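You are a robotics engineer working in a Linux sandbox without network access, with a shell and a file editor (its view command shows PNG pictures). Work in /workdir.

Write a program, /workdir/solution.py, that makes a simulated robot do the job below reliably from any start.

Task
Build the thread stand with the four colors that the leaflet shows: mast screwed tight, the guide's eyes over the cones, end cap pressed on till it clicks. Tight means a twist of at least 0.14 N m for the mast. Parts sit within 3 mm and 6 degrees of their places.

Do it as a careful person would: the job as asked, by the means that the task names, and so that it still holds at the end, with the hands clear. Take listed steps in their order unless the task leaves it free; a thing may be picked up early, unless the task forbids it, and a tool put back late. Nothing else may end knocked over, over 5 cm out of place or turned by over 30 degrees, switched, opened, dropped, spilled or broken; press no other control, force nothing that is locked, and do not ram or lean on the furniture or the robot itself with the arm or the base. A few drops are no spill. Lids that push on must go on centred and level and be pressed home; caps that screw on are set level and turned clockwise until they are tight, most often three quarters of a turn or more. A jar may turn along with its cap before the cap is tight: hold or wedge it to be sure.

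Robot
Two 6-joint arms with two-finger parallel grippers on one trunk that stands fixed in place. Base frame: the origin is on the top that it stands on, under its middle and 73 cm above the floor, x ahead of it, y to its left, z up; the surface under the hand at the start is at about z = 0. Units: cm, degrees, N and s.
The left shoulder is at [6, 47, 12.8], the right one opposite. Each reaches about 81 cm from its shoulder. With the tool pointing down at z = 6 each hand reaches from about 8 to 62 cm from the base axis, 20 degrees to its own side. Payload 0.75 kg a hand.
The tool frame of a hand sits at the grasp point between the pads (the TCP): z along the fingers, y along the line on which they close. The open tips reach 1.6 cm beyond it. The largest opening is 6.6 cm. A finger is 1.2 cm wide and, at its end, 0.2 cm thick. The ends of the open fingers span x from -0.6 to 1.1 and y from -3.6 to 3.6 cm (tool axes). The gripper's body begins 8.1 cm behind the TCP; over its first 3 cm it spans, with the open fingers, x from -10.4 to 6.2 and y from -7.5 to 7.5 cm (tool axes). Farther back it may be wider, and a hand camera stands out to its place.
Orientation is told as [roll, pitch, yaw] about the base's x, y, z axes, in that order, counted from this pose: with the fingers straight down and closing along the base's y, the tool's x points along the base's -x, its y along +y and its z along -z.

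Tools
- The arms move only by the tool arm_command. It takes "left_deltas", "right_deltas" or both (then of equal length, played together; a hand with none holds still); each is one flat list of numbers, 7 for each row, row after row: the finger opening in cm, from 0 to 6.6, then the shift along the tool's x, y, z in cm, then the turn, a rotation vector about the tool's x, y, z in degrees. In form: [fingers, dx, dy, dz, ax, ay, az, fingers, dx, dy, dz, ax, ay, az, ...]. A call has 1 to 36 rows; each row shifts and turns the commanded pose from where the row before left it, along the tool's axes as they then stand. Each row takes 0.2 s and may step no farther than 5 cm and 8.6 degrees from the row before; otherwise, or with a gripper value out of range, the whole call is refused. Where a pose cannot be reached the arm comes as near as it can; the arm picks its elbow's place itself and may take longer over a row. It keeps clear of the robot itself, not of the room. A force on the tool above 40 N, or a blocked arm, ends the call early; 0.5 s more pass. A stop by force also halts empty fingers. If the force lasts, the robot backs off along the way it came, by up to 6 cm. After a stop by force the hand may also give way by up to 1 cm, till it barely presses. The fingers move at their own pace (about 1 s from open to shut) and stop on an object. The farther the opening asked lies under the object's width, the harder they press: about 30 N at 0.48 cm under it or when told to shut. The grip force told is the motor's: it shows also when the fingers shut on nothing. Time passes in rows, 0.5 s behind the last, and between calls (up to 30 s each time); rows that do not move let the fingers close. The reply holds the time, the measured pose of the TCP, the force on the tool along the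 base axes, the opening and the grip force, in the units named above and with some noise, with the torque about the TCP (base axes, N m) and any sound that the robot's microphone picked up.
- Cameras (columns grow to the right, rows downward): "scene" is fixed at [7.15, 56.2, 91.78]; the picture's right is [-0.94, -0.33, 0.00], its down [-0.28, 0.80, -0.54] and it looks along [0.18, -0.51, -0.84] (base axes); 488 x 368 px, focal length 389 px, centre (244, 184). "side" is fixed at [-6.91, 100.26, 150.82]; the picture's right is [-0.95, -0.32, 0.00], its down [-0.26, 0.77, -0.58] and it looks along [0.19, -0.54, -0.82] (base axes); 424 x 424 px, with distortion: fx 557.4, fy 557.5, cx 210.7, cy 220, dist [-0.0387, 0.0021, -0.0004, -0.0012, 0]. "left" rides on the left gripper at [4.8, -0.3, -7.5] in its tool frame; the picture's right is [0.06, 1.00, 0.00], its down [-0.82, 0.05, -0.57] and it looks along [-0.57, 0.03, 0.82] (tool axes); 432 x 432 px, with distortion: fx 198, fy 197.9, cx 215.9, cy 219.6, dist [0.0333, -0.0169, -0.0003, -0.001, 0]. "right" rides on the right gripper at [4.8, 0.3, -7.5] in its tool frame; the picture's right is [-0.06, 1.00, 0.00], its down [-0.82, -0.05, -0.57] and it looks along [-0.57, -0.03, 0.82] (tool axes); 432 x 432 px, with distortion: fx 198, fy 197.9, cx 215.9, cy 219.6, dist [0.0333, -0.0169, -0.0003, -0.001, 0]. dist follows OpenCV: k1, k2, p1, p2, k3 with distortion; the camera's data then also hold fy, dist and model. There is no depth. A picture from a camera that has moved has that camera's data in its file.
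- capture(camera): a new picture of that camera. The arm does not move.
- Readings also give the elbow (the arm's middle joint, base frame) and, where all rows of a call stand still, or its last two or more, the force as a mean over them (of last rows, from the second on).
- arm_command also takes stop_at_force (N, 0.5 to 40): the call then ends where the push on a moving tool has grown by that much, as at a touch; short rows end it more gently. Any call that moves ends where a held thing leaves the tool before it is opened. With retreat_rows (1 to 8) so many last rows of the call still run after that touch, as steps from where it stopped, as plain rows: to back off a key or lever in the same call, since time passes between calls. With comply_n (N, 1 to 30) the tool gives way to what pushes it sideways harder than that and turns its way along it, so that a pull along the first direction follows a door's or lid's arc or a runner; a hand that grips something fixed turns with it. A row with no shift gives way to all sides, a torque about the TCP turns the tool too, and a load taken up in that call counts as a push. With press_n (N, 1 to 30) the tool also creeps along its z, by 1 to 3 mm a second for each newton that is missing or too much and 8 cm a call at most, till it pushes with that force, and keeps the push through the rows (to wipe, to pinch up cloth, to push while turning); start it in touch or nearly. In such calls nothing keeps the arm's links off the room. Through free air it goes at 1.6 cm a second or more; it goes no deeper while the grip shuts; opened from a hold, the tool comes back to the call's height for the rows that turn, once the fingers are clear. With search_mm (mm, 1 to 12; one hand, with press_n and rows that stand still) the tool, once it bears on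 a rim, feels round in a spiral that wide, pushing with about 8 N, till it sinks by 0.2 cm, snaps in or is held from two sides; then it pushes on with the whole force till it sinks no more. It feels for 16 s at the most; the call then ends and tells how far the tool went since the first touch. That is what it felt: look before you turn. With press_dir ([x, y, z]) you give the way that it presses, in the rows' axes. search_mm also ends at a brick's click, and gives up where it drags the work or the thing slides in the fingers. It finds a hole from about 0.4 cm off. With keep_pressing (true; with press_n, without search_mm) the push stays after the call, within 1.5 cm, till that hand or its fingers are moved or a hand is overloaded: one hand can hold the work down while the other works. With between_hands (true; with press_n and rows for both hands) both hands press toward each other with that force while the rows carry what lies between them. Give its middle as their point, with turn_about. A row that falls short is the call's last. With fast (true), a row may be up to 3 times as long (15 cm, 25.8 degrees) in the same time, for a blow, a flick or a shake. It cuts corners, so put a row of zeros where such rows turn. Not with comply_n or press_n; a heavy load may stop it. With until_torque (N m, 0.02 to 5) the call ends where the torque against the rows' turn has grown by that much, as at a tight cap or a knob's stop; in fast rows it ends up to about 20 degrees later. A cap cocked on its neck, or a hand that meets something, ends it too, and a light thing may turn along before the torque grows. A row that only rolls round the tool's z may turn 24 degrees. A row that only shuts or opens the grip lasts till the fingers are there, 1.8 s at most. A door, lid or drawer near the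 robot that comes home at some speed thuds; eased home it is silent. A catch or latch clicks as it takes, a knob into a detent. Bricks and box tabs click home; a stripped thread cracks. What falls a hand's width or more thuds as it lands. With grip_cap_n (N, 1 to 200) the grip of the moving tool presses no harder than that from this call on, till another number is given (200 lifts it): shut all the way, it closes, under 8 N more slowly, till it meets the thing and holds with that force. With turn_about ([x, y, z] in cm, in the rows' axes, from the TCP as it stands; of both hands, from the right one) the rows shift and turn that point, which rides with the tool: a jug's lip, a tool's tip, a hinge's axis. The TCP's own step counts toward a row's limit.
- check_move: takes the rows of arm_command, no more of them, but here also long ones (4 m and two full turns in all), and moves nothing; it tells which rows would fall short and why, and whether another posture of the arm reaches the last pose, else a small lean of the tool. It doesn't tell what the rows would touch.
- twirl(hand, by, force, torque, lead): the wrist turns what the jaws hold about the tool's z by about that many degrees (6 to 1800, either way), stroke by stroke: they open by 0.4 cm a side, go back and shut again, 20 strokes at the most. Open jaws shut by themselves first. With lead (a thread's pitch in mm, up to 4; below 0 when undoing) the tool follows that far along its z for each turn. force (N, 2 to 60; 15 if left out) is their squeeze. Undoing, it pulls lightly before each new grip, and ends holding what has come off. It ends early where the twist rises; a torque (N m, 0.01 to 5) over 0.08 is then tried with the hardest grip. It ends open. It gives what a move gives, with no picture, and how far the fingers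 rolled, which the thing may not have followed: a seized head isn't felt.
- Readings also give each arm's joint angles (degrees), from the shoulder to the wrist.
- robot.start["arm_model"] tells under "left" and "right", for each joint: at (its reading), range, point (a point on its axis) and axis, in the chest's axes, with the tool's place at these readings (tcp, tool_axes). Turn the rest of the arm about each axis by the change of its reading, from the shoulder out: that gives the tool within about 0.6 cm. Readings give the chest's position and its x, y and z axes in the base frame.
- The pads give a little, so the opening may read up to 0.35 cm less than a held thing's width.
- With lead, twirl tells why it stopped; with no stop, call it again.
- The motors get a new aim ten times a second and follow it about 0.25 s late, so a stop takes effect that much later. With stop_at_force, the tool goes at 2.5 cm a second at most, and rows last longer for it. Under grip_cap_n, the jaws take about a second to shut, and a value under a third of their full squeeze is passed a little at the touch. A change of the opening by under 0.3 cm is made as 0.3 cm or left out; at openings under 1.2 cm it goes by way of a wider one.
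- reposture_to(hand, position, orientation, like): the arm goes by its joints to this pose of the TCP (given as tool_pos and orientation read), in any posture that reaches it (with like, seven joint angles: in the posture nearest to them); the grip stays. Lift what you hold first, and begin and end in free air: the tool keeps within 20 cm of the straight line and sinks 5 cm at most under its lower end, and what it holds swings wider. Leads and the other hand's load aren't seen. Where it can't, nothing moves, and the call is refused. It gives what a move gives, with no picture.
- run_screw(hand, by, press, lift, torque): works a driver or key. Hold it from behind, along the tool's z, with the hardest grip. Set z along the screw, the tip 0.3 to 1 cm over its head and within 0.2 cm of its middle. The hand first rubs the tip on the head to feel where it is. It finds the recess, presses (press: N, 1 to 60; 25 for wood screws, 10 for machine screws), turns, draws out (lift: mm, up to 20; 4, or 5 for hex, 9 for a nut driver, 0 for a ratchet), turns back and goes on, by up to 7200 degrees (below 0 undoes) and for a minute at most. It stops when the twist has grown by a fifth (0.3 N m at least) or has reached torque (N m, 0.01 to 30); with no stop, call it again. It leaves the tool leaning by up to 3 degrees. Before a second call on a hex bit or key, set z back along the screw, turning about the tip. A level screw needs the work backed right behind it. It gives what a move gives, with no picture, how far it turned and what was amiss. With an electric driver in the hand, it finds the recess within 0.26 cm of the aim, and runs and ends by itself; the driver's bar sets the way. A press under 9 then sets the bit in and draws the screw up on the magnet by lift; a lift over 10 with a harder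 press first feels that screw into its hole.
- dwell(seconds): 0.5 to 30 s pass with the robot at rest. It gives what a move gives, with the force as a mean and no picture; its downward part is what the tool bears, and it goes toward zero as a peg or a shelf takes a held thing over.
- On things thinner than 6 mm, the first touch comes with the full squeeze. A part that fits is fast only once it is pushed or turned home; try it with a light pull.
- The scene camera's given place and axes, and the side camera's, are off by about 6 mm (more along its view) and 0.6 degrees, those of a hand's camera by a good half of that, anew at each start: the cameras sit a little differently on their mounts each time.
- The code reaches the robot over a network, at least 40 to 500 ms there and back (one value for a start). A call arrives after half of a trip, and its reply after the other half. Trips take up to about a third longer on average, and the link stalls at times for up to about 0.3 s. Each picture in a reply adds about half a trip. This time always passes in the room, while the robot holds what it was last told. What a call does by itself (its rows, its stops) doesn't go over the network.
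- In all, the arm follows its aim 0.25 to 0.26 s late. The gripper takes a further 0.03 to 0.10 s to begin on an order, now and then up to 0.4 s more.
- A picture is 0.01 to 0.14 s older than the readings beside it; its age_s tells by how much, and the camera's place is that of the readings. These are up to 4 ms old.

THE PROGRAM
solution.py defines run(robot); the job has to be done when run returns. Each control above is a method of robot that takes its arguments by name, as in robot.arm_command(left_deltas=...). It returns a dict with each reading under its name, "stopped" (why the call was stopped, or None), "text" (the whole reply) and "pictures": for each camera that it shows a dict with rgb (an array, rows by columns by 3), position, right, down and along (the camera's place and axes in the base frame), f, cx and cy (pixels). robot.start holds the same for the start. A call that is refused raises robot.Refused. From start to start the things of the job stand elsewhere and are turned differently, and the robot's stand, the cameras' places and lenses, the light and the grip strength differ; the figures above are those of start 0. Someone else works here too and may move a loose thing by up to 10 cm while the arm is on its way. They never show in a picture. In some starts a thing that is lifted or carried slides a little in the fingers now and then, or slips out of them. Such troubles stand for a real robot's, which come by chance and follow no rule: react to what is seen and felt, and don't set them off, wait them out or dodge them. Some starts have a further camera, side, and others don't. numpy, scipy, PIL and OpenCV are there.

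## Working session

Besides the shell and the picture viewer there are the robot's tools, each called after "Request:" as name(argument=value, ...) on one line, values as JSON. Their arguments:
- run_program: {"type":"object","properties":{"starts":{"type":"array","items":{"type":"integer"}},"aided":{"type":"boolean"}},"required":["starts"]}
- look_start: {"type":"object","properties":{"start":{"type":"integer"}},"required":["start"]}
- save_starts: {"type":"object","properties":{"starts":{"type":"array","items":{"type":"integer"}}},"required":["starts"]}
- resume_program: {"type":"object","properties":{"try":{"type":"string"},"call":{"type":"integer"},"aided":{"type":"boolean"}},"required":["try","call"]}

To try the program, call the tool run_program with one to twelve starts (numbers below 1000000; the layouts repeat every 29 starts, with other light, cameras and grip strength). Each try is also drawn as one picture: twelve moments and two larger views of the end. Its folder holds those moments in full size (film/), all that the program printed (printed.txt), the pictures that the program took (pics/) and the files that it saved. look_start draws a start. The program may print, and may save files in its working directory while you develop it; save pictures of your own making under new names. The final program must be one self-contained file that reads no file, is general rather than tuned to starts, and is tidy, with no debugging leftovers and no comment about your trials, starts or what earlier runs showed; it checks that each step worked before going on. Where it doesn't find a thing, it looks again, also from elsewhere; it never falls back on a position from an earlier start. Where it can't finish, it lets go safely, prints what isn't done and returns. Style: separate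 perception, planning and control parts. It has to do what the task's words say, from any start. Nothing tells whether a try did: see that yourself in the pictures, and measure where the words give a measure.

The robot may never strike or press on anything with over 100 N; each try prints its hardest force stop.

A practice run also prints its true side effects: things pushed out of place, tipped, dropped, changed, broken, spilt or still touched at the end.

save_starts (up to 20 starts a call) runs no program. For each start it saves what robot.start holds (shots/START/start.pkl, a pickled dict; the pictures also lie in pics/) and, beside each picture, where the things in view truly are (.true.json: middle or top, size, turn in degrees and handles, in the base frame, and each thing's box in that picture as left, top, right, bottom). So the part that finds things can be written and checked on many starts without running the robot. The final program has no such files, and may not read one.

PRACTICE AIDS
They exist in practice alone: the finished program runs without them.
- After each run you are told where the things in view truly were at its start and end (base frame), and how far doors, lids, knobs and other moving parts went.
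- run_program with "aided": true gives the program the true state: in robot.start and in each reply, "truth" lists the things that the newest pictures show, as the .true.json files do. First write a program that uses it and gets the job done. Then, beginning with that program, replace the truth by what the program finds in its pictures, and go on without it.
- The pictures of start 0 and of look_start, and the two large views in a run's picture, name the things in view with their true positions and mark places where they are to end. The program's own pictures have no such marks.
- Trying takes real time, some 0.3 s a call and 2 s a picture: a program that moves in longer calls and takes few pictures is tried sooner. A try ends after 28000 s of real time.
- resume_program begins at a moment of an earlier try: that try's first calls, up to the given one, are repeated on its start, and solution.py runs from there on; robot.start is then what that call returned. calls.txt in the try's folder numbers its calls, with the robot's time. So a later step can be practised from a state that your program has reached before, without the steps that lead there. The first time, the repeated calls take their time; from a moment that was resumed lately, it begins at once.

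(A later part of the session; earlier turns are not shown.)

```bash
cd /workdir && cat src/65_plan.py src/70_control.py
```

```text
# ======================================================================================
# Planning: steps, holds and relays
# ======================================================================================
LIFT = 4.0
HOVER = 1.6


class Hold:
    """The tool's pose on a part, the part's width between the pads, and how little it is liked."""

    def __init__(self, pose, width, cost=0.0):
        self.pose, self.width = pose, width
        self.lean = angle_between(pose.axis, -UP)
        self.cost = cost + (self.lean / 15) ** 2
        self.wide, self.loose = min(width + 2.1, FULL_OPENING), min(width + 1.4, FULL_OPENING)


def held(load, width):
    """The hold that the hand has on its load."""
    pose = load.pose.inverse()
    return Hold(flat_pose(0, 0, 0, 90 - heading(pose.R[:, 1])) @ pose if load.shape.spins else pose, width)


def round_holds(height, width, leans, back=0.0, cost=0.0):
    return [Hold(tool_pose(UP * height, 0, lean) @ Pose((0, 0, -back)), width, cost) for lean in leans]


def guide_holds(y, width, cost=0.0):
    """Holds across the guide's stem or hub, as low as the finger tips allow. The camera should look
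    at it steeply and from the hub's side, or else the bar hides much."""
    holds = []
    for yaw, lean in itertools.product((90, -90), np.radians(range(-40, 41, 10))):
        pose = tool_pose((0, y, 0.25 + 1.6 * np.cos(lean) + 0.65 * abs(np.sin(lean))), yaw, np.degrees(lean))
        flatness = max(0, np.degrees(lean) - 10) / 12
        holds.append(Hold(pose.shifted(pose.axis * [0, -0.6, 0]), width, cost + flatness ** 2 + (1 + flatness) * (yaw == 90)))
    return holds


class Handling:
    """How a sort of part is held and fitted. It meets its pin `entry` above its seat and goes on if it is
    within `play` of it, in a hold that leans by `lean` at most. Set down tipped by up to `slack`, it rights
    itself. `relay` is the cost of setting it down on its way."""

    def __init__(self, holds, entry, play, lean, slack, relay=6.0):
        self.holds, self.entry, self.play, self.lean, self.slack, self.relay = holds, entry, play, lean, slack, relay


HANDLING = {
    HOLDER: Handling(round_holds(2.4, 3.8, (0, 10, 20, 30, 40), 0.2) + round_holds(2.0, 3.9, (-60, 60)), 6.2, 0.18, 43, 22),
    MAST: Handling(round_holds(19.6, 2.5, (0, 8, 15, 22, 30)), 0.86, 0.11, 36, 0, relay=40.0),
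    GUIDE: Handling(guide_holds(-2.9, 1.2) + guide_holds(0.0, 2.6, 3.0), 2.55, 0.14, 50, 0),
    CAP: Handling(round_holds(1.0, 2.1, (0, 10, 20, 30), 1.05) + round_holds(1.0, 2.1, (-55, 55), 1.05), 1.15, 0.16, 38, 22),
    **{cone: Handling(round_holds(7.2, 4.4, (0, 10, 20, 30, 40, 48)) + round_holds(6.5, 4.4, (-52, -44, 44, 52), cost=1.0),
                      5.75, 0.5, 58, 8) for cone in CONES.values()},
}


class Search:
    """Where a pin may really be, as offsets from where it is seen, after each miss."""
    OFFSETS = block(np.linspace(-0.8, 0.8, 41), np.linspace(-0.8, 0.8, 41), (0,))

    def __init__(self, play):
        self.play, self.odds = play, (1 + np.sum(self.OFFSETS ** 2, 1) / (1.5 * play) ** 2) ** -2

    def missed(self, offset):
        self.odds *= 1 - 0.7 * np.exp(-np.sum((self.OFFSETS - offset)[:, :2] ** 2, 1) / self.play ** 2)

    def likeliest(self):
        return self.OFFSETS[ndimage.gaussian_filter(self.odds.reshape(41, 41), 2.5).argmax()]


class Step:
    """Fitting one part: its seat on the base, and the part that it goes onto."""

    def __init__(self, shape, on_support, support=BASE, support_seat=(0, 0, 0)):
        self.shape, self.on_support, self.support = shape, on_support, support
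        self.seat, self.handling = Pose(on_support + support_seat), HANDLING[shape]

    def stations(self, base):
        """Poses of the part on its pin, from the seat upward."""
        return [base @ self.seat.raised(height) for height in np.arange(0, self.handling.entry, 1.0)]

    def accepts(self, base, pose):
        """Whether a part at this pose sits on the seat."""
        at = (base @ self.seat).inverse() @ pose
        wobble = 0.06 * self.seat.p[2]
        return (np.hypot(*at.p[:2]) < 0.45 + wobble and -0.9 < at.p[2] < 0.45
                and at.tilt < (4 if self.shape is MAST else 9) and (self.shape.spins or abs(at.yaw) < 2.5))


def assembly_steps(colours):
    """The leaflet's steps in their order. The mast's seat is the start of its thread."""
    mast = BOSS + UP * MAST_SEATED
    return ([Step(HOLDER, pin + UP * 0.1) for pin in PINS]
            + [Step(CONES[colour], pin + UP * 0.55) for colour, pin in zip(colours, PINS)]
            + [Step(MAST, BOSS + UP * MAST_STARTED), Step(GUIDE, UP * COLLAR[1], MAST, mast),
               Step(CAP, UP * HUB_HEIGHT, GUIDE, mast + UP * COLLAR[1])])


def look_alikes(shape, pose, count=24):
    """The poses in which a part looks just as in this one."""
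    if not shape.spins:
        return [pose]
    plain = Pose(pose.p, rot(UP * heading(pose.axis)) @ rot([0, pose.tilt, 0]))
    return [plain @ flat_pose(0, 0, 0, 360 * k / count) for k in range(count)]


def cheapest(options):
    return min(options, key=lambda option: option[0], default=(np.inf,))


class Planner:
    """Finds the easiest way to bring a part to its seat: straight there, or by way of a free spot,
    where it changes hands or holds."""

    def __init__(self, room, arms, step):
        self.room, self.arms, self.step, self.shape = room, arms, step, step.shape
        self.seat = room.one(BASE).pose @ step.seat
        self.candidates = [part for part in room.all(self.shape) if not part.seat]
        self.lone = self.candidates[0] if len(self.candidates) == 1 else None
        self.space = functools.cache(lambda arm, opening, ignore: Space(room, arm, opening, ignore=ignore))
        self.fitting, self.from_spot = functools.cache(self._fitting), functools.cache(self._from_spot)

    def lift(self, pose):
        """The shift that frees a part, also from its pin."""
        on_pin = np.hypot(*self.seat.local(pose.p)[:2]) < 2 and self.seat.local(pose.p)[2] > -1
        return self.seat.axis * (self.step.handling.entry + HOVER) if on_pin else UP * LIFT

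    def taking(self, arm, hold, pose, part, count=24, limit=np.inf):
        """(cost, tool pose) for picking a part up."""
        tools = [alike @ hold.pose for alike in look_alikes(self.shape, pose, count)]
        options = [((pose.tilt > 45) * (angle_between(tool.axis, -UP) / 25) ** 2, tool)
                   for tool in tools if abs(tool.R[2, 1]) < 0.4 and tool.axis[2] < -0.6]
        return self.space(arm, hold.wide, part).best(options, self.lift(pose), limit)

    def _fitting(self, arm, hold):
        """(cost, tool pose) for putting a held part on its seat."""
        if hold.lean > self.step.handling.lean:
            return np.inf, None
        options = [(hold.cost, alike @ hold.pose) for alike in look_alikes(self.shape, self.seat)]
        return self.space(arm, hold.loose, self.lone).best(options, self.seat.axis * (self.step.handling.entry + HOVER))

    def setting(self, arm, hold, spot, limit):
        """(cost, tool pose) for setting a held part down on a spot, tipped if the hold leans far."""
        tipped = min(self.step.handling.slack, max(0, hold.lean - 36)) * np.sign(hold.pose.axis[0])
        pose = Pose(R=rot([0, tipped, 0]))
        tips = (pose @ hold.pose)(finger_shape(round(hold.loose, 1)).corners)
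        tool = pose.raised(-min(pose(self.shape.corners)[:, 2].min(), tips[:, 2].min() - 0.1)) @ hold.pose
        options = [(hold.cost / 4, alike @ tool) for alike in look_alikes(self.shape, spot, 12)]
        return self.space(arm, hold.loose, self.lone).best(options, UP * LIFT, limit)

    def spots(self):
        """Poses on the board, or on the table before it, with room all round; the nearest to the seat first."""
        board, obstacles = self.room.board, self.space(self.arms[0], FULL_OPENING, self.lone).obstacles
        found, yaws = [], [0] if self.shape.spins else range(0, 360, 30)
        for x, y, yaw in itertools.product((-21, -18, -9, -6, -3, 0, 3, 6, 9), range(-36, 37, 4), yaws):
            pose = board @ flat_pose(x, y, 0, yaw)
            outline = pose(self.shape.corners[::3] * [1, 1, 0])[:, None] + ring(1.5, 0.0, count=4)
            ground = ground_height(board, outline)
            pose.p[2] = ground.max()
            if np.ptp(ground) == 0 and outline[..., 0].min() > 9 and self.shape.distance(pose.local(obstacles)) > 2.0:
                found.append(pose)
        return sorted(found, key=lambda pose: flat_distance(pose.p, self.seat.p))

    def finishes(self):
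        """The arms and holds that can fit the part, the best first: (cost, arm, hold)."""
        options = [(self.fitting(arm, hold)[0], arm, hold) for arm in self.arms for hold in self.step.handling.holds]
        return sorted((option for option in options if option[0] < np.inf), key=lambda option: option[0])

    def _from_spot(self, spot):
        best = self.finishes[0][0] + 12
        for cost, arm, hold in self.finishes:
            if cost < best:
                best = min(best, cost + self.taking(arm, hold, spot, self.lone, 12, best - cost)[0])
        return best if best < self.finishes[0][0] + 12 else np.inf

    def relaying(self, arm, hold, limit):
        """(cost, tool pose) for setting a held part down so that it gets to its seat from there."""
        best = (np.inf, None)
        floor = self.step.handling.relay + self.finishes[0][0] if self.finishes else np.inf
        for spot in self.spots if floor < limit else ():
            bound = min(limit, best[0] - 0.5) - floor
            cost, tool = self.setting(arm, hold, spot, bound) if bound > 0 else (np.inf, None)
            if tool:
                best = cheapest([best, (cost + self.step.handling.relay + self.from_spot(spot), tool)])
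        return best

    def destination(self, arm, hold):
        """Where to take a held part: (tool pose, whether that is its seat)."""
        cost, tool = self.fitting(arm, hold)
        relay = self.relaying(arm, hold, cost - 1)
        if min(cost, relay[0]) == np.inf:
            return self.aside(arm, hold), False
        return (relay[1], False) if relay[0] < cost - 1 else (tool, True)

    def aside(self, arm, hold):
        """A tool pose that sets a held part down on any free spot."""
        for spot in self.spots:
            tool = self.setting(arm, hold, spot, np.inf)[1]
            if tool:
                return tool
        raise Trouble(f"there is no room to set the {self.shape.name} down")

    def grasp(self):
        """Which part to pick up and how: (part, arm, hold, tool pose)."""
        takes = [(*self.taking(arm, hold, part.pose, part), part, arm, hold)
                 for part in self.candidates for arm in self.arms for hold in self.step.handling.holds]
        takes = sorted((take for take in takes if take[1]), key=lambda take: take[0] + take[4].cost / 4)
        best = cheapest((cost + self.fitting(arm, hold)[0], part, arm, hold, tool) for cost, tool, part, arm, hold in takes)
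        tried = set()
        for cost, tool, part, arm, hold in takes:
            if (arm, hold) not in tried:
                tried.add((arm, hold))
                best = cheapest([best, (cost + self.relaying(arm, hold, best[0] - cost - 0.5)[0], part, arm, hold, tool)])
        if best[0] == np.inf:
            raise Trouble(f"there is no {self.shape.name} that can be brought to its seat")
        return best[1:]


def thread_axis(base, mast):
    """The frame that the mast turns in, from where its collar is seen, half way down the thread."""
    collar = base.local(mast(UP * np.mean(COLLAR)))
    return base @ Pose((*collar[:2], BOSS[2] + (MAST_STARTED + MAST_SEATED) / 2))


def strokes(space, axis, hold):
    """The clockwise turns, in steps of 10 degrees, that a hand can make round the mast: lists of tool poses."""
    runs, last = [[]], None
    for angle in range(0, 720, 10):
        tool = axis @ flat_pose(0, 0, 0, -angle) @ hold
        q = space.posture(tool)
        if q is None or q[2] < 27 or abs(q[3]) > 50 or abs(q[5]) > 160:
            runs, q = runs + [[]], None
        elif last is not None and np.abs(q - last).max() > 30:
            runs.append([tool])
        else:
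            runs[-1].append(tool)
        last = q
    return runs


def stroke(space, axis, hold):
    return max(strokes(space, axis, hold), key=len)


def screwing_plan(room, arms, mast):
    """The arm and the hold that turn the mast best: (arm, hold)."""
    options = []
    for arm, hold in itertools.product(arms, round_holds(19.6, 2.5, (0, 4, 8, 12, 16, 22, 30))):
        space = Space(room, arm, hold.wide, ignore=mast)
        tools = stroke(space, mast.pose, hold.pose)
        if len(tools) > 5 and space.backed(tools[len(tools) // 2]):
            worst = max(strain(space.posture(tool) * [1, 1, 1, 1, 1, 0]) for tool in tools)
            options.append((40 / len(tools) + hold.lean / 5 + worst, arm, hold))
    if not options:
        raise Trouble("no hand can turn the mast")
    return cheapest(options)[1:]


def bar_plan(room, arms, guide):
    """The arm and the hold that best grip the fitted guide near an end of its bar: (arm, hold)."""
    holds = [Hold(tool_pose((x, -4.9, 1.2), yaw, lean), 1.0)
             for x in (-8.5, 8.5) for yaw in (0, 180) for lean in range(-30, 31, 15)]
    spaces = [Space(room, arm, holds[0].wide, ignore=guide) for arm in arms]
    best = cheapest((space.best([(hold.cost, guide.pose @ hold.pose)], UP)[0], space.arm, hold)
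                    for space in spaces for hold in holds)
    if best[0] == np.inf:
        raise Trouble("no hand can reach the guide's bar")
    return best[1:]


def side_views(space, point):
    """Up to three tool poses from which the hand's camera sees a point from close by and from different sides."""
    outward, found = heading(point - space.arm.chain.shoulder), []
    for side in (-70, 0, 70):
        tools = [tool_pose(point, outward + side + turn, lean) @ Pose((-1, 0, -back))
                 for turn in (-20, 0, 20) for lean in (10, 25, 40) for back in (8, 12)]
        options = [(strain(q) + abs(tool.tilt - 155) / 15 + np.linalg.norm(tool.p - point) / 4, tool)
                   for tool in tools for q in [space.posture(tool)] if q is not None and space.gap(q) > 2.5]
        found += cheapest(options)[1:]
    return found


def peeks(space, view, part):
    """Shifts of the hand after which a part shows well past the fingers and their load, the best first."""
    def cost(shift):
        edges = outlines(view, part.shape, part.pose.shifted(-shift), in_front, [])
        return np.linalg.norm(shift) - min(sum(len(points) for points, *_ in edges), 42) / 3

    def free(shift):
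        ways = [space.posture(view.tool.shifted(shift * share)) for share in (0.5, 1.0)]
        return not shift.any() or all(q is not None and space.gap(q) > 0.8 for q in ways)

    in_front = blockers(view, [])
    reaches = (2.0, 4.0) if cost(np.zeros(3)) <= -14 else (1.5, 3.0, 4.5, 6.0, 8.0)
    shifts = np.vstack([np.zeros(3)] + [ring(reach, 0.0, count=int(3 * reach)) for reach in reaches])
    return itertools.islice(filter(free, sorted(shifts, key=cost)), 5)
# ======================================================================================
# Control: moving soft arms accurately
# ======================================================================================
class Arm:
    """One arm. Its joints trail their commands by a sag and by a play that follows the last move."""
    SAG = np.array([0.0, -0.88, -0.45, 0.0, 0.0, 0.0])
    PLAY = np.array([0.16, 0.75, 0.38, 0.17, 0.17, 0.16])
    FINE = np.array([0.0, 0.3, 0.3, 1.0, 1.0, 0.0])  # how fit each joint is for small steps
    STIFFNESS = np.array([43.0, 265.0, 227.0, 10.4, 37.0, 10.4])  # N m a radian

    def __init__(self, hand, calibration):
        self.hand, self.calibration, self.chain = hand, calibration, calibration.chains[hand]
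        self.way, self.aim = np.zeros(6), None
        self.grip, self.load, self.width = FULL_OPENING, None, None

    def note(self, reply):
        turn = Rotation.from_euler("xyz", reply[self.hand + "_orientation"], degrees=True).as_matrix()
        self.read = Pose(reply[self.hand + "_tool_pos"], turn @ TOOL_DOWN)
        self.opening = reply[self.hand + "_opening"]
        self.force = np.array(reply[self.hand + "_contact_force"])
        self.torque = np.array(reply[self.hand + "_torque"])
        joints, finer = np.array(reply[self.hand + "_joint angles"])[Chain.JOINTS], self.chain.inverse(self.read)
        self.read_q = finer if finer is not None and np.abs(finer - joints).max() < 2 else joints

    def resume(self):
        """Takes the command to be where a free arm's would be."""
        self.aim = self.read_q + self.SAG + self.way * self.PLAY

    @property
    def q(self):
        return self.read_q + self.calibration.offsets(self.hand, self.read_q)

    @property
    def pose(self):
        return self.place(self.q)[0]

    def place(self, q):
        """The true tool pose and a point on each joint's axis, for true joint angles."""
        tool, _, joints = self.chain.forward(q)
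        return tool.shifted(self.calibration.shift(self.hand)), joints

    def solve(self, pose):
        return self.chain.inverse(pose.shifted(-self.calibration.shift(self.hand)))

    def line(self, start, goal):
        """Postures along a straight line between two tool poses."""
        count = int(max(np.linalg.norm(goal.p - start.p), np.linalg.norm(rotvec(start.R.T @ goal.R)) / 4) / 1.5) + 2
        path = [self.solve(start.toward(goal, share)) for share in np.linspace(0, 1, count)]
        if any(q is None for q in path):
            raise Trouble("a place is out of reach")

    def steer(self, q, point):
        """The joints' steps for each cm that a point of the tool is to go along x, y and z."""
        tool, axes, joints = self.chain.forward(q)
        return self.FINE[:, None] * np.linalg.pinv(Chain.jacobian(axes, joints, tool(point))[3:] * self.FINE)

    def bend(self, q, force):
        """How far the joints' command must lie beyond a posture for the tool to push with a force."""
        tool, axes, joints = self.chain.forward(q)
        return np.degrees(cross(axes, tool.p - joints) @ force / 100 / self.STIFFNESS)

    def cloud(self):
        tool, joints = self.place(self.q)
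        links = np.vstack([np.linspace(joints[1], joints[2], 12), np.linspace(joints[2], joints[4], 12)])
        hand = np.vstack([HAND_BODY.cloud[::5], finger_shape(round(self.opening, 1)).cloud[::3]])
        return np.vstack([tool(hand)] + [links + 4 * side for side in np.vstack([np.eye(3), -np.eye(3)])])

    def paced(self, path, speed):
        """The path cut into rows of at most `speed` cm, with a gentle start and end."""
        poses = [self.chain.forward(q)[0] for q in path]
        length = np.r_[0, np.cumsum([max(np.linalg.norm(b.p - a.p), 0.55 * np.linalg.norm(rotvec(a.R.T @ b.R)), 1e-6)
                                     for a, b in zip(poses, poses[1:])])]
        steps = next(s for s in (np.minimum(np.minimum(np.arange(1, n + 1), np.arange(n, 0, -1) - 0.4) / 2.5, 1)
                                 for n in itertools.count(1)) if speed * s.sum() >= length[-1])
        at = np.cumsum(steps) / steps.sum() * length[-1]
        return np.stack([np.interp(at, length, path[:, j]) for j in range(6)], 1)

    def rows(self, postures):
        """The rows that take the arm through these true postures."""
        rows, last, pose = [], self.q, self.chain.forward(self.aim)[0]
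        for q in postures:
            moves = np.abs(q - last) > 0.15 * self.PLAY
            self.way, last = np.where(moves, np.sign(q - last), self.way), np.where(moves, q, last)
            offsets = self.calibration.offsets(self.hand, q - self.calibration.offsets(self.hand, q))
            self.aim = q - offsets + self.SAG + self.way * self.PLAY
            goal = self.chain.forward(self.aim)[0]
            count = int(max(np.linalg.norm(goal.p - pose.p) / 4.9, np.linalg.norm(rotvec(pose.R.T @ goal.R)) / 8.5)) + 1
            for k in range(count):
                step = pose.toward(goal, k / count).inverse() @ pose.toward(goal, (k + 1) / count)
                rows.append([self.grip, *step.p, *rotvec(step.R)])
            pose = goal
        return rows

    def still(self, count=1):
        return [[self.grip, 0, 0, 0, 0, 0, 0]] * count


class Hands:
    """Both arms and their cameras."""

    def __init__(self, robot):
        self.robot = robot
        self.calibration = Calibration({hand: Chain(robot.start, hand) for hand in ("left", "right")})
        self.arms = self.left, self.right = [Arm(hand, self.calibration) for hand in ("left", "right")]
        self.gains = {hand: np.ones(3) for hand in ("left", "right")}
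        self.heard = ""
        self.note(robot.start)
        for arm in self.arms:
            arm.resume()

    def other(self, arm):
        return self.right if arm is self.left else self.left

    def note(self, reply):
        self.heard += str(reply.get("heard") or "")
        for arm in self.arms:
            arm.note(reply)
        return reply

    def send(self, rows, **options):
        """Plays rows for one or both arms; tells whether they ended at the torque asked for."""
        count = max(len(own) for own in rows.values())
        rows = {arm: own + arm.still(count - len(own)) for arm, own in rows.items()}
        for first in range(0, count, 36):
            deltas = {arm.hand + "_deltas": [float(v) for row in own[first:first + 36] for v in row]
                      for arm, own in rows.items()}
            stopped = self.note(self.robot.arm_command(**deltas, **options))["stopped"]
            if stopped:
                for arm in rows:
                    arm.way, arm.aim = np.zeros(6), arm.read_q.copy()
                if "until_torque" in options and "torque" in stopped:
                    return True
                raise Trouble(stopped)
        return False

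    def follow(self, paths, speed=3.5, free=True, **options):
        """Moves arms along paths of true postures. `free` tells that nothing is in the way."""
        stopped = self.send({arm: arm.rows(arm.paced(path, speed)) for arm, path in paths.items()}, **options)
        if free and not stopped:
            for arm in paths:
                arm.resume()
        return stopped

    def set_grip(self, arm, opening, **options):
        arm.grip = float(np.clip(opening, 0, FULL_OPENING))
        self.send({arm: arm.still(2)}, **options)

    def relax(self, arm):
        """Takes out of the command whatever pushes on the work, so that nothing springs on release."""
        arm.way = np.zeros(6)
        self.send({arm: arm.rows([arm.q]) + arm.still()})

    def nudge(self, arm, shift, point):
        """A small step of a point of the tool. It goes most of the way sideways, so as not to overshoot."""
        q, arm.way = arm.q, arm.way * (arm.FINE > 0)
        self.follow({arm: np.array([q, q + arm.steer(q, point) @ (shift * [0.8, 0.8, 1.0])])})

    def picture(self, arm):
        picture = self.robot.capture(camera=arm.hand)["pictures"][arm.hand]
        view = View(picture, arm.hand, arm.read_q, arm.read, arm.opening)
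        self.gains[arm.hand] = view.balance(self.gains[arm.hand])
        return view

    def look(self, arm):
        view = self.picture(arm)
        self.calibration.add(view)
        return view
```

```bash
cd /workdir && cat src/20_models.py src/40_fit.py src/90_run.py; cat dev/show.sh dev/sum.sh; cat dev/rec.py
```

```text
# ======================================================================================
# What the parts and the hands look like (cm, each in its own frame, z up from its foot)
# ======================================================================================
def ring(radius, z, x=0.0, y=0.0, count=40):
    angles = np.arange(count) * 2 * np.pi / count
    return np.stack([x + radius * np.cos(angles), y + radius * np.sin(angles), np.full(count, z)], 1)


def lathe(*profile, x=0.0, y=0.0):
    """Points of a convex body of revolution, from (radius, z) pairs."""
    return np.vstack([ring(radius, z, x, y) for radius, z in profile])


def block(xs, ys, zs):
    return np.array(list(itertools.product(xs, ys, zs)), float)


def surface(pieces):
    """Points spread over convex pieces, under a centimetre apart."""
    points = []
    for piece in pieces:
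        for triangle in piece[ConvexHull(piece).simplices]:
            n = int(np.ptp(triangle, axis=0).max() / 0.5) + 1
            a, b = np.triu_indices(n + 1)
            points.append(np.stack([a, b - a, n - b], 1) @ triangle / n)
    points = np.vstack(points)
    return points[np.unique(np.round(points / 0.8), axis=0, return_index=True)[1]]


class Shape:
    """Convex pieces whose outline shows in some materials, and holes (rim, the way it faces).
    `plain` pieces have no colour of their own, at most telling `rims`; `shiny` ones show part of their
    outline; `bulk` only takes up room. `rests` are the tilts at which the thing can lie on level ground."""

    def __init__(self, name, pieces, materials=(), holes=(), plain=(), rims=(), shiny=(), bulk=(), rests=(0,), spins=False):
        self.name, self.pieces, self.materials, self.plain = name, list(pieces), tuple(materials), [*plain, *shiny]
        self.holes, self.rims, self.shiny, self.rests, self.spins = list(holes), list(rims), list(shiny), rests, spins
        self.solids = self.pieces + self.plain + list(bulk)
        self.corners = np.vstack(self.solids)
        self.middle = (self.corners.min(0) + self.corners.max(0)) / 2

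    def faces(self):
        return [np.unique(ConvexHull(piece).equations.round(3), axis=0) for piece in self.solids]

    def cloud(self):
        return surface(self.solids)

    def skin(self):
        """Points on the coloured surface."""
        return surface(self.pieces)

    def distances(self, points, coloured=False):
        """For each point, a lower bound of its distance; negative inside."""
        faces = self.faces[:len(self.pieces)] if coloured else self.faces
        return np.min([(face[:, :3] @ points.T + face[:, 3:]).max(0) for face in faces], axis=0)

    def distance(self, points):
        """The least of these distances, up to 6 cm."""
        near = ((points > self.corners.min(0) - 6) & (points < self.corners.max(0) + 6)).all(1)
        return self.distances(points[near]).min(initial=6.0)


FINGER_SECTIONS = [(1.6, -0.65, 0.65, 0.25), (-1.5, -0.95, 1.2, 1.3), (-4.5, -1.5, 1.9, 2.8), (-8.1, -2.0, 2.4, 4.2)]
FULL_OPENING = 6.6


@functools.lru_cache(maxsize=None)
def finger_shape(opening):
    """The two fingers and their carriages in the tool's frame."""
    blade = np.vstack([block((x0, x1), (0.0, thick), (z,)) for z, x0, x1, thick in FINGER_SECTIONS])
    carriage = block((-1.0, 2.95), (1.3, 3.1), (-8.1, -5.0))
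    return Shape("fingers", [(piece + [0, opening / 2, 0]) * [1, side, 1] for piece in (blade, carriage) for side in (-1, 1)])


HAND_BODY = Shape("hand", [block((-3.5, 3.5), (-7.5, 7.5), (-12.5, -8.1)),
                           block((-10.5, 0.0), (-2.8, 2.8), (-14.0, -8.1)),
                           block((0.0, 6.3), (-2.5, 2.5), (-11.0, -7.0)),
                           block((-3.8, 3.8), (-3.8, 3.8), (-23.0, -12.0))])
TRUNK = Shape("trunk", [lathe((6.0, 0.0), (6.0, 4.0)), lathe((4.0, 4.0), (3.0, 13.0), (1.0, 40.0))])

PLATE_TOP = 1.5
PINS = np.array([(u, -2.55, PLATE_TOP) for u in (-11.25, -3.75, 3.75, 11.25)])
PIN_LENGTH = 6.3
BOSS = np.array([0.0, 3.75, 2.5])
STUD_LENGTH = 1.7
PLATE_CORNERS = [(13.65, -4.55), (13.65, -0.05), (2.73, 4.52)]
PLATE = np.vstack([lathe((1.35, 0.5), (1.35, PLATE_TOP), x=side * x, y=y) for x, y in PLATE_CORNERS for side in (-1, 1)])
BASE = Shape("base", [PLATE, lathe((1.3, PLATE_TOP), (1.3, BOSS[2]), y=BOSS[1])], ("slate", "black"),
             plain=[lathe((0.4, BOSS[2]), (0.4, BOSS[2] + STUD_LENGTH), y=BOSS[1])],
             shiny=[lathe((0.29, 0.0), (0.29, PIN_LENGTH - 0.25), (0.2, PIN_LENGTH)) + pin for pin in PINS],
             bulk=[block((-12, 12), (-4, 0), (0, 0.5))])

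HOLDER_FLANGE = 0.4
HOLDER = Shape("cone holder", [lathe((2.64, 0.0), (2.64, HOLDER_FLANGE)),
                               lathe((2.05, HOLDER_FLANGE), (1.63, 3.55), (1.37, 4.1))],
               ("yellow",), [(ring(0.32, 4.1), UP), (ring(0.32, 0.0), -UP)], rests=(0, 108, 180), spins=True)

THREAD_COLOURS = ("blue", "white", "black", "beige", "red")
CONES = {colour: Shape(colour + " cone", [lathe((2.8, 1.03), (1.86, 9.8))], (colour,), [(ring(0.69, 11.0), UP)],
                       plain=[lathe((2.3, 0.0), (2.2, 1.03)), lathe((1.31, 9.8), (1.19, 11.0))],
                       rests=(0, 96), spins=True) for colour in THREAD_COLOURS}

COLLAR = (18.25, 19.95)
MAST_LENGTH = 22.5
MAST_STARTED, MAST_SEATED = 0.84, 0.3  # its foot over the boss, at the thread's start and end
MAST = Shape("mast", [lathe((1.25, COLLAR[0]), (1.25, COLLAR[1]))], ("black", "slate"),
             plain=[lathe((0.9, 0.0), (0.9, 1.9)), lathe((0.45, 1.9), (0.45, COLLAR[0])),
                    lathe((0.4, COLLAR[1]), (0.4, MAST_LENGTH))],
             rims=[(ring(0.9, 1.9), UP), (ring(1.27, COLLAR[1] - 0.02), UP)], spins=True)
PEG_BLOCK_TOP = 1.6
PEG_BLOCK = Shape("peg block", [block((-3.0, 3.0), (-3.0, 3.0), (PEG_BLOCK_TOP - 0.01, PEG_BLOCK_TOP))], ("beige",),
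                  bulk=[block((-3.0, 3.0), (-3.0, 3.0), (0.0, PEG_BLOCK_TOP))])

HUB_HEIGHT = 1.4
GUIDE = Shape("thread guide",
              [block((-1.3, 1.3), (-1.3, 1.3), (0.0, HUB_HEIGHT)), block((-0.6, 0.6), (-4.9, 0.0), (0.1, 1.3)),
               np.vstack([block((-11.95, 11.95), (-5.4, -4.4), (0.1, 1.3)), block((-11.95, 11.95), (-5.3, -4.5), (0.0, 1.4))])],
              ("white", "slate"), [(ring(0.46, HUB_HEIGHT), UP)],
              plain=[lathe((0.7, 1.1), (0.7, 1.3), x=x, y=y - BOSS[1]) for x, y, _ in PINS])

CAP_HEIGHT = 2.0
CAP = Shape("end cap", [lathe((1.1, 0.0), (1.1, 1.65), (0.75, 1.86), (0.2, CAP_HEIGHT))], ("black", "slate"),
            rests=(0, 90, 180), spins=True)


def on_leaflet(spots, lift=0.0):
    """Points of the leaning sheet, from (right, up) places on it."""
    right, up = np.moveaxis(np.asarray(spots, float), -1, 0)
    return np.stack([0.5 * up - lift, -right, 0.866 * up], -1)


# The leaflet is known by its two dark drawings of the base. Each cone is drawn in its step and
# in the finished stand, in the order of PINS; bare paper lies beside each drawing.
LEAFLET_PLATES = [[(1.33, 1.85), (1.33, 5.6), (8.3, 8.53), (11.78, 8.53), (18.7, 5.6), (18.7, 1.85)],
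                  [(-19.63, 22.0), (-18.9, 23.1), (-13.85, 23.15), (-10.66, 21.83), (-10.66, 21.1), (-11.3, 20.46)]]
LEAFLET = Shape("leaflet", [np.vstack([on_leaflet(plate), on_leaflet(plate, 0.02)]) for plate in LEAFLET_PLATES],
                ("black", "slate"),
                bulk=[np.vstack([block((0.0, 19.8), (-21, 21), (0.0,)), on_leaflet([(-21, 30.6), (21, 30.6)])])])
LEAFLET_CONES = [[(1.99, 24.05), (-12.87, 4.7)], [(3.97, 23.76), (-11.05, 4.4)],
                 [(16.12, 24.05), (-9.24, 4.07)], [(18.2, 23.65), (-7.48, 3.8)]]
LEAFLET_PAPER = [[(6.5, 24.0), (-15.0, 5.0)], [(6.5, 24.0), (-11.5, 7.2)],
                 [(13.0, 25.8), (-7.5, 7.0)], [(13.0, 25.8), (-5.0, 4.5)]]


class Part:
    """A thing in the room: its shape, where it is believed to be and, once fitted, its seat on the base."""

    def __init__(self, shape, pose):
        self.shape, self.pose, self.seat, self.doubted = shape, pose, None, False

    @property
    def middle(self):
        return self.pose(self.shape.middle)
# ======================================================================================
# Perception: fitting shapes to pictures
# ======================================================================================
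QUARTER_TURN = np.array([[0.0, -1.0], [1.0, 0.0]])


def before_lens(local, nearest=0.7):
    """The part of a convex piece, in a camera's frame, that lies ahead of it."""
    ahead = local[:, 2] > nearest
    a, b = local[ahead][::len(local) // 200 + 1, None], local[~ahead][::len(local) // 200 + 1]
    cuts = a + (b - a) * (nearest - a[..., 2:]) / (b[:, 2:] - a[..., 2:])
    return np.vstack([local[ahead], cuts.reshape(-1, 3)])


def hulls_of(view, pieces):
    """Outlines of convex pieces in the undistorted picture: (corners, their points in space)."""
    found = []
    for points in pieces:
        local = before_lens(view.pose.local(points))
        if len(local) >= 3:
            xy = local[:, :2] / local[:, 2:] * view.focal[0]
            order = cv2.convexHull(xy.astype(np.float32), returnPoints=False)[:, 0]
            if len(order) >= 3:
                found.append((xy[order], view.pose(local[order])))
    return found


def covered(xy, corners, margin):
    """Which points lie in a convex outline grown by a margin (pixels)."""
    hit = ((xy > corners.min(0) - margin - 1) & (xy < corners.max(0) + margin + 1)).all(1)
    if hit.any():
        out = unit(np.roll(corners, -1, 0) - corners) @ QUARTER_TURN
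        hit[hit] = (xy[hit] @ out.T - np.sum(corners * out, 1)).max(1) < margin
    return hit


def finger_hulls(view):
    if "fingers" not in view.cache:
        view.cache["fingers"] = hulls_of(view, [view.tool(p) for p in finger_shape(round(view.opening, 1)).pieces])
    return view.cache["fingers"]


def blockers(view, others, target=None):
    """Outlines of the fingers, their load and those other parts that may stand in front of a point."""
    limit = np.inf if target is None else np.linalg.norm(target - view.pose.p)
    pieces = [part.pose(piece) for part in [*others, *view.carried] for piece in part.shape.solids
              if part.shape not in (BASE, PEG_BLOCK, LEAFLET)]
    return finger_hulls(view) + hulls_of(view, [p for p in pieces if np.linalg.norm(p.mean(0) - view.pose.p) < limit])


def look_alike_hulls(view, shape, others):
    """Outlines of the parts against which a shape doesn't stand out."""
    return hulls_of(view, [part.pose(piece) for part in others for piece in part.shape.pieces
                           if part.shape is not LEAFLET and shape.materials[0] in part.shape.materials])


def hidden(view, points, hulls, margin=3.0):
    """Which points lie outside the picture or behind one of these outlines."""
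    local = view.pose.local(points)
    xy = local[:, :2] / np.maximum(local[:, 2:], 0.5) * view.focal[0]
    out = ~view.inside(view.project(points), 4)
    for corners, _ in hulls:
        out |= covered(xy, corners, margin)
    return out


def contour(view, pieces, in_front, masks=(), spacing=2.5, margin=3.0):
    """Points along the joint outline of convex pieces, with their outward normals in the picture.
    What lies behind the outlines `in_front`, or within those of the `masks`, is left out."""
    hulls = hulls_of(view, pieces)
    points, normals = [np.zeros((0, 3))], [np.zeros((0, 2))]
    for hull in hulls:
        corners, space = (np.vstack([loop, loop[:1]]) for loop in hull)
        beyond = (np.abs(corners) > view.size / 2) * np.sign(corners)
        in_sight = ~(beyond[1:] * beyond[:-1] > 0).any(1)
        length = np.r_[0, np.cumsum(np.minimum(np.linalg.norm(np.diff(corners, axis=0), axis=1), 400) * in_sight + 1e-6)]
        count = int(np.clip(length[-1] / spacing, 16, 300))
        at = np.interp((np.arange(count) + 0.5) * length[-1] / count, length, np.arange(len(length)))
        edge = np.minimum(at.astype(int), len(corners) - 2)
        along = space[edge + 1] - space[edge]
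        found = space[edge] + along * (at - edge)[:, None]
        normal = unit(view.project(found + 0.01 * unit(along)) - view.project(found)) @ QUARTER_TURN
        keep = ~hidden(view, found, in_front, margin) & (length[-1] > 20)
        local = view.pose.local(found)
        xy = local[:, :2] / local[:, 2:] * view.focal[0]
        for other, _ in hulls:
            keep &= ~covered(xy + normal, other, 0.0)
        for other, _ in masks:
            keep &= ~covered(xy, other, 1.0)
        points.append(found[keep])
        normals.append(normal[keep])
    return np.vstack(points), np.vstack(normals)


def find_edges(view, uv, normal, inside, reach):
    """Along each normal, the colour step that leaves the region `inside`, if one is given: (offset, quality)."""
    offsets = np.arange(-reach - 3, reach + 3.01, 0.5)
    tangent = normal @ QUARTER_TURN
    lines = uv[:, None, None] + normal[:, None, None] * offsets[:, None, None] + tangent[:, None, None] * np.array([[-1.0], [0.0], [1.0]])
    colour = ndimage.gaussian_filter1d(sample(view.tone(), lines).mean(2), 1.2, axis=1)
    step = np.linalg.norm(colour[:, 7:-3] - colour[:, 3:-7], axis=2)
    score = np.sqrt(step) * 0.5
    if inside is not None:
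        member = sample(inside, lines).mean(2)
        score *= np.maximum(member[:, :-10] + member[:, 1:-9] - member[:, 10:] - member[:, 9:-1], 0)
    score *= (step >= np.roll(step, 1, 1)) & (step >= np.roll(step, -1, 1))
    score *= 1 / (1 + (offsets[5:-5] / (1.5 * reach)) ** 2)
    shift, strength = peak_offsets(score, offsets[5:-5], step)
    return shift, np.clip(strength / 0.25, 0, 1) ** 2 * view.inside(uv + normal * shift[:, None], 3)


def outlines(view, shape, pose, in_front, alike):
    """The edges that a shape should show: (points, normals, the region that they bound or None, which
    points may be too faint to see). Faint are shiny pieces and what stands before the outlines `alike`."""
    def faces_camera(rim, facing):
        return (pose.R @ facing) @ unit(view.pose.p - pose(rim.mean(0))) > 0.3

    masks = hulls_of(view, [pose(piece) for piece in shape.plain])
    points, normals = contour(view, [pose(piece) for piece in shape.pieces], in_front, masks)
    found = [(points, normals, view.share(*shape.materials), hidden(view, points, alike, 1.0)),
             contour(view, [pose(piece) for piece in shape.shiny], in_front, spacing=1.5) + (None, True)]
    for rim, facing in shape.holes:
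        if faces_camera(rim, facing):
            points, normals = contour(view, [pose(rim)], in_front)
            found.append((points, -normals, view.light(), False))
    for rim, facing in shape.rims:
        if faces_camera(rim, facing) and np.linalg.norm(view.pose.p - pose(rim.mean(0))) > 11:  # closer, it shows double
            over = [pose(piece) for piece in shape.pieces + shape.plain if (piece @ facing).min() > rim[0] @ facing - 0.01]
            found.append(contour(view, [pose(rim)], in_front + hulls_of(view, over), (), 1.0, 1.0) + (None, False))
    return [edges for edges in found if len(edges[0]) >= 6]


class Fit:
    """A fitted pose with the share of the outline that bears it out, how many points that is,
    and a grade that also counts how closely they do."""

    def __init__(self, pose, share=0.0, count=0, grade=0.0):
        self.pose, self.share, self.count, self.grade = pose, share, count, grade

    def holds(self, share=0.55, count=25):
        return self.share >= share and self.count >= count


def best_fit(fits):
    return max(fits, key=lambda fit: fit.grade)


def fit_pose(views, shape, prior, spread, others=(), reaches=(6, 3, 2), start=None):
    """Moves a shape until its outline lies on the edges in the pictures. `spread` is how far it
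    may stray from the prior pose: turn (degrees) and shift (cm) along the base's axes."""
    pose, weights = start or prior, np.array(spread, float) ** -2.0
    target = None if shape is BASE else pose(shape.pieces[0].mean(0))
    obstructions = [(blockers(view, others, target), look_alike_hulls(view, shape, others)) for view in views]
    for reach in reaches:
        slopes, misfits, qualities, faint = [], [], [], []
        for view, (in_front, alike) in zip(views, obstructions):
            for points, normal, inside, excused in outlines(view, shape, pose, in_front, alike):
                uv = view.project(points)
                offset, quality = find_edges(view, uv, normal, inside, reach)
                push = np.stack([np.sum((view.project(points + 0.01 * e) - uv) * normal, 1) for e in np.eye(3)], 1) / 0.01
                slopes.append(np.hstack([np.radians(cross(points - pose.p, push)), push]))
                misfits.append(offset)
                qualities.append(quality)
                faint.append(np.broadcast_to(excused, len(points)))
        if not slopes:
            return Fit(pose)
        slope, misfit, quality = np.vstack(slopes), np.concatenate(misfits), np.concatenate(qualities)
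        strayed, step = np.r_[rotvec(pose.R @ prior.R.T), pose.p - prior.p], np.zeros(6)
        for scale in reach * np.array([1.0, 0.6, 0.4, 0.3, 0.25]):
            weight = quality / (1 + ((misfit - slope @ step) / scale) ** 2) ** 2 / max(scale, 1.0) ** 2
            step = np.linalg.solve(slope.T @ (slope * weight[:, None]) + np.diag(weights),
                                   slope.T @ (misfit * weight) - weights * strayed)
        pose = pose.turned(step[:3]).shifted(step[3:])
    left = np.where(quality > 0.3, np.abs(misfit - slope @ step), np.inf)
    left = np.r_[left[(left < 1.0) | ~np.concatenate(faint)], np.inf]
    return Fit(pose, np.mean(left < 1.0), int(np.sum(left < 1.0)), np.mean(1 / (1 + (left / 0.7) ** 2)))
def run(robot):
    assembler, troubles = Assembler(robot), (Trouble, robot.Refused)
    steps = None
    try:
        colours = assembler.read_leaflet()
        print("The leaflet shows:", ", ".join(colours))
        steps = assembly_steps(colours)
        while steps:
            assembler.persist(steps[0], troubles)
            steps.pop(0)
        print("The thread stand is built.")
    except troubles as trouble:
        left = "the whole stand" if steps is None else ", ".join(step.shape.name for step in steps)
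        print(f"Stopped: {trouble}. Not done: {left}.")
    try:
        assembler.clear_hands(steps[0] if steps else None)
    except troubles as trouble:
        print(f"The hands are not parked: {trouble}.")
#!/bin/bash
# show.sh RUN from to [width]
awk -v a="^STEP $2 " -v b="^STEP $3 " '$0~a{p=1} $0~b{p=0} p' /workdir/runs/$1/note.txt | grep -v "^   [a-z]\|^ travelled\|^ settled\|^TEXT stopped" | awk '/^SURVEY/{s=1;print} /^STOCK/{s=0} !s' | cut -c1-${4:-160}
#!/bin/bash
for d in /workdir/runs/$1_start*; do echo -n "$(basename $d) "; grep -h "^STEP\|^FEEL\|^LOWER\|TROUBLE\|TIGHTEN\|PRESS\|PUTDOWN\|CRASH" $d/note.txt | awk '/^STEP/{printf " |%s:",$2;next} /^FEEL/{printf "%s",($2=="True"?"+":"-");next} /^LOWER/{printf "%s",($2=="True"?"":"L");next} /^PUTDOWN/{printf ">";next} /^TROUBLE/{printf "!";next} {printf "%s%s",substr($1,1,1),substr($2,1,1)}'; echo " $(grep -h CALLS $d/note.txt)"; grep -h "TROUBLE\|REFUSED" $d/note.txt | cut -c1-110 | sed "s/'outer', //g" | uniq -c | head -8; done
import resource, pickle, time, traceback, json
np.set_printoptions(suppress=True, linewidth=200)
REC = {'views': [], 'calls': [], 'marks': {}, 'fits': []}
RESUME = None
NOTE = open('note.txt', 'a')
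def note(*a): print(*[np.round(x, 2) if isinstance(x, (np.ndarray, float, np.floating)) else x for x in a], file=NOTE, flush=True)
def pp(p): return 'p%s t%.1f/%.0f y%.1f' % (np.round(p.p, 2), p.tilt, heading(p.axis), p.yaw)
def pr(p): return None if p is None else (p.p, p.R)
SHAPES = {s.name: s for s in INVENTORY}
def pstate(parts): return [(p.shape.name, pr(p.pose), pr(p.seat)) for p in parts]
def unstate(l):
    out = []
    for n, p, s in l: out.append(Part(SHAPES[n], Pose(*p))); out[-1].seat = s and Pose(*s)
    return out
def _slim(v):
    d = dict(v.__dict__); d.pop('cache'); d.pop('pixels')
    for k in ('read', 'pose', 'tool', 'read_tool'): d[k] = pr(d[k])
    d['carried'] = pstate(v.carried); return d
def wrap_method(owner, name, before=None, after=None):
    inner = getattr(owner, name)
    def outer(*a, **k):
        state = before(*a, **k) if before else None
        r = inner(*a, **k)
        if after: after(state, r, *a, **k)
        return r
    setattr(owner, name, outer)
def _pic(_, v, self, arm):
    v.index = len(REC['views']); v.call = self.robot.n; REC['views'].append(v); cv2.imwrite('v%d.png' % v.index, v.pixels)
    if v.index > 70 or v.index > 18 and REC.get('step') is not None:
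        for i, old in enumerate(REC['views'][:-20] if REC.get('step') is None else REC['views'][:-2]):
            if not isinstance(old, dict): REC['views'][i] = _slim(old)
wrap_method(Hands, 'picture', after=_pic)
def _look(_, v, self, arm): v.parts = pstate(self.room.parts); v.board = pr(self.room.board)
wrap_method(Worker, 'look', after=_look)
LAST = []
_fit_pose = fit_pose
def fit_pose(*a, **k):
    f = _fit_pose(*a, **k); LAST.append(f); return f
def _refit0(self, part, views): LAST.clear(); return part.pose
def _refit1(old, r, self, part, views):
    note(' refit', part.shape.name, 'v%d' % views[0].index, len(views), pp(part.pose), 'moved', part.pose.p - old.p, ' '.join('%.2f/%d' % (f.share, f.count) for f in LAST[:1] + ([best_fit(LAST[1:])] if LAST[1:] else [])), '' if r else 'FAILED')
    REC['fits'].append((part.shape.name, [v.index for v in views], pr(old), pr(part.pose)))
wrap_method(Room, 'refit', _refit0, _refit1)
_fit_load = fit_load
def fit_load(view, load, others):
    old = load.pose; LAST.clear(); ok = _fit_load(view, load, others); f = best_fit(LAST); turn = rotvec(load.pose.R @ old.R.T); g = old.local([0, 0, 0])
    note(' load', 'v%d' % view.index, 'slid', load.pose(g), 'turned', turn, '%.2f/%d' % (f.share, f.count), 'WIDE' if len(LAST) > 5 else '', '' if ok else 'LOST', 'g%.2f' % view.opening); return ok
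wrap_method(Worker, 'pick', lambda self, part, arm, hold, tool, lift: note('PICK', part.shape.name, arm.hand, 'lean %.0f' % hold.lean, pp(part.pose), 'q', arm.solve(tool).round(0)))
wrap_method(Worker, 'put_down', lambda self, arm, tool: note('PUTDOWN', arm.hand, pp(tool)))
wrap_method(Worker, 'inspect', after=lambda _, r, self, part: note('INSPECTED', pp(part.pose)))
wrap_method(Worker, 'survey', lambda self, turn, step=None: note('SURVEY', turn))
wrap_method(Worker, 'settle', lambda self, *a: self.hands.robot.n, lambda n, r, self, arm, pose, tol: note(' settled', self.hands.robot.n - n, arm.pose.p - pose.p))
wrap_method(Worker, 'travel', after=lambda _, r, self, arm, pose: note(' travelled', arm.hand, arm.pose.p - pose.p))
wrap_method(Room, 'take_stock', after=lambda _, r, self, *a: note('STOCK', len(self.parts), 'board', self.calibration.x[-3:], *['\n   %s %s' % (p.shape.name, pp(p.pose)) for p in self.parts]))
wrap_method(Calibration, 'solve', after=lambda _, r, *a: note('CALIB', r))
wrap_method(Assembler, 'insert', lambda self, arm, step, tool: (mark(self, 'insert%d' % REC['step']), note('INSERT', arm.hand, 'q', arm.solve(tool).round(0))))
TRACE = []
def _nudge(*a): TRACE.append(a[-3].pose(a[-1]))
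wrap_method(Hands, 'nudge', _nudge)
def _feel(_, r, self, arm, top, up, play):
    T = np.array(TRACE + [arm.pose(arm.load.pose.p)]) - top(arm.load.pose.p); h = T @ up
    note('FEEL', r[0], 'off', r[1][:2], 'h', h, 'side', np.linalg.norm(T - h[:, None] * up, axis=1), 'Fz', arm.force[2])
wrap_method(Assembler, 'feel', lambda *a: TRACE.clear(), _feel)
wrap_method(Search, 'likeliest', after=lambda _, r, self: r.any() and note('AIMED', r))
wrap_method(Assembler, 'lower', after=lambda _, r, self, arm, seat: note('LOWER', r, seat.local(arm.pose(arm.load.pose.p)), 'F', arm.force))
wrap_method(Assembler, 'press', after=lambda _, r, self, arm, down: note('PRESS', r, arm.force))
wrap_method(Assembler, 'start_thread', lambda self, arm: arm.pose, lambda q, r, self, arm: note('THREAD', rotvec(arm.pose.R @ q.R.T), arm.pose.p - q.p, arm.torque))
wrap_method(Assembler, 'screw', lambda self: (mark(self, 'screw'), note('SCREW')))
wrap_method(Assembler, 'tighten', after=lambda _, r, self, arm, path: note('TIGHTEN', r, arm.hand, arm.torque, 'lean', angle_between(arm.pose.axis, -UP)))
wrap_method(Assembler, 'align_guide', lambda self: (mark(self, 'align'), note('ALIGN')), lambda _, r, self: note('ALIGNED', pp(self.room.one(GUIDE).seat)))
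def _seated(_, r, self, step):
    if r: note('SEATED', step.shape.name, *[pp(step.seat.inverse() @ p.seat) for p in self.room.all(step.shape) if p.seat and step.accepts(self.room.one(BASE).pose, p.pose)])
wrap_method(Assembler, 'seated', after=_seated)
def _trouble(self, text): Exception.__init__(self, text); note('TROUBLE', text, [f.name for f in traceback.extract_stack()[-6:-1]])
Trouble.__init__ = _trouble
def _persist(self, step, troubles): REC['step'] = step.index; mark(self, 'step%d' % step.index); note('STEP', step.index, step.shape.name, 'MB', resource.getrusage(resource.RUSAGE_SELF).ru_maxrss // 1024)
wrap_method(Assembler, 'persist', _persist)
_steps = assembly_steps
def assembly_steps(colours):
    steps = _steps(colours)
    for i, s in enumerate(steps): s.index = i
    return steps[RESUME[2]['step'] if RESUME else 0:]
def mark(c, name):
    cal = c.hands.calibration
    REC['marks'].setdefault(name, pickle.loads(pickle.dumps((c.hands.robot.n, dict(step=REC['step'], cal=(cal.x, cal.mean, cal.info), parts=pstate(c.room.parts), gains=c.hands.gains,
        arms=[(a.way, a.aim, None, a.grip, a.width, a.load and pstate([a.load])) for a in c.arms])))))
_read = Assembler.read_leaflet
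def read_leaflet(c):
    if not RESUME: return _read(c)
    s = RESUME[2]; cal = c.hands.calibration; cal.x, cal.mean, cal.info = s['cal']; c.hands.gains = s['gains']; c.room.parts = unstate(s['parts']); c.hands.robot.n = RESUME[0]
    c.hands.note(c.hands.robot.dwell(seconds=.5))
    for a, (a.way, a.aim, a.play, a.grip, a.width, l) in zip(c.arms, s['arms']): a.load = l and unstate(l)[0]
    return ['blue', 'white', 'black', 'beige']
Assembler.read_leaflet = read_leaflet
class Logged:
    def __init__(s, robot): s.r = robot; s.start = robot.start; s.Refused = robot.Refused; s.n = 0
    def __getattr__(s, name):
        def call(**k):
            try: r = getattr(s.r, name)(**k)
            except s.Refused as e: note('REFUSED', e); raise
            s.n += 1
            if name != 'capture':
                hs = [h for h in ('left', 'right') if h + '_deltas' in k]
                note('  #%d %.1fs' % (s.n, r['clock']), {a: b for a, b in k.items() if not a.endswith('_deltas')} or '', *[
                    '%s n%d %s %s F%s T%s g%.2f/%.0f' % (h[0], len(k.get(h + '_deltas', ())) // 7, r[h + '_tool_pos'], r[h + '_orientation'], r[h + '_contact_force'], r[h + '_torque'], r[h + '_opening'], r[h + '_gripper_force']) for h in hs], r['stopped'] or '')
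                extra = [l for l in r['text'].split('\n') if not l.startswith(('left', 'right', 'clock', 'chest', 'stops so far'))]
                if extra: note('TEXT', ' | '.join(extra)[:300])
                REC['calls'].append((s.n, k, {a: b for a, b in r.items() if a != 'pictures'}))
            elif r.get('truth'):
                REC['calls'].append((s.n, k, {'truth': r['truth']}))
            return r
        return call
_run = run
def run(robot):
    robot = Logged(robot)
    try: _run(robot)
    except Exception: print(traceback.format_exc()[-600:]); note('CRASH', traceback.format_exc())
    note('CALLS', robot.n, 'MB', resource.getrusage(resource.RUSAGE_SELF).ru_maxrss // 1024, 'cpu', time.process_time())
    pickle.dump(dict(REC, start={k: v for k, v in robot.start.items() if k != 'pictures'}, views=[v if isinstance(v, dict) else _slim(v) for v in REC['views']]), open('log.pkl', 'wb'))
```

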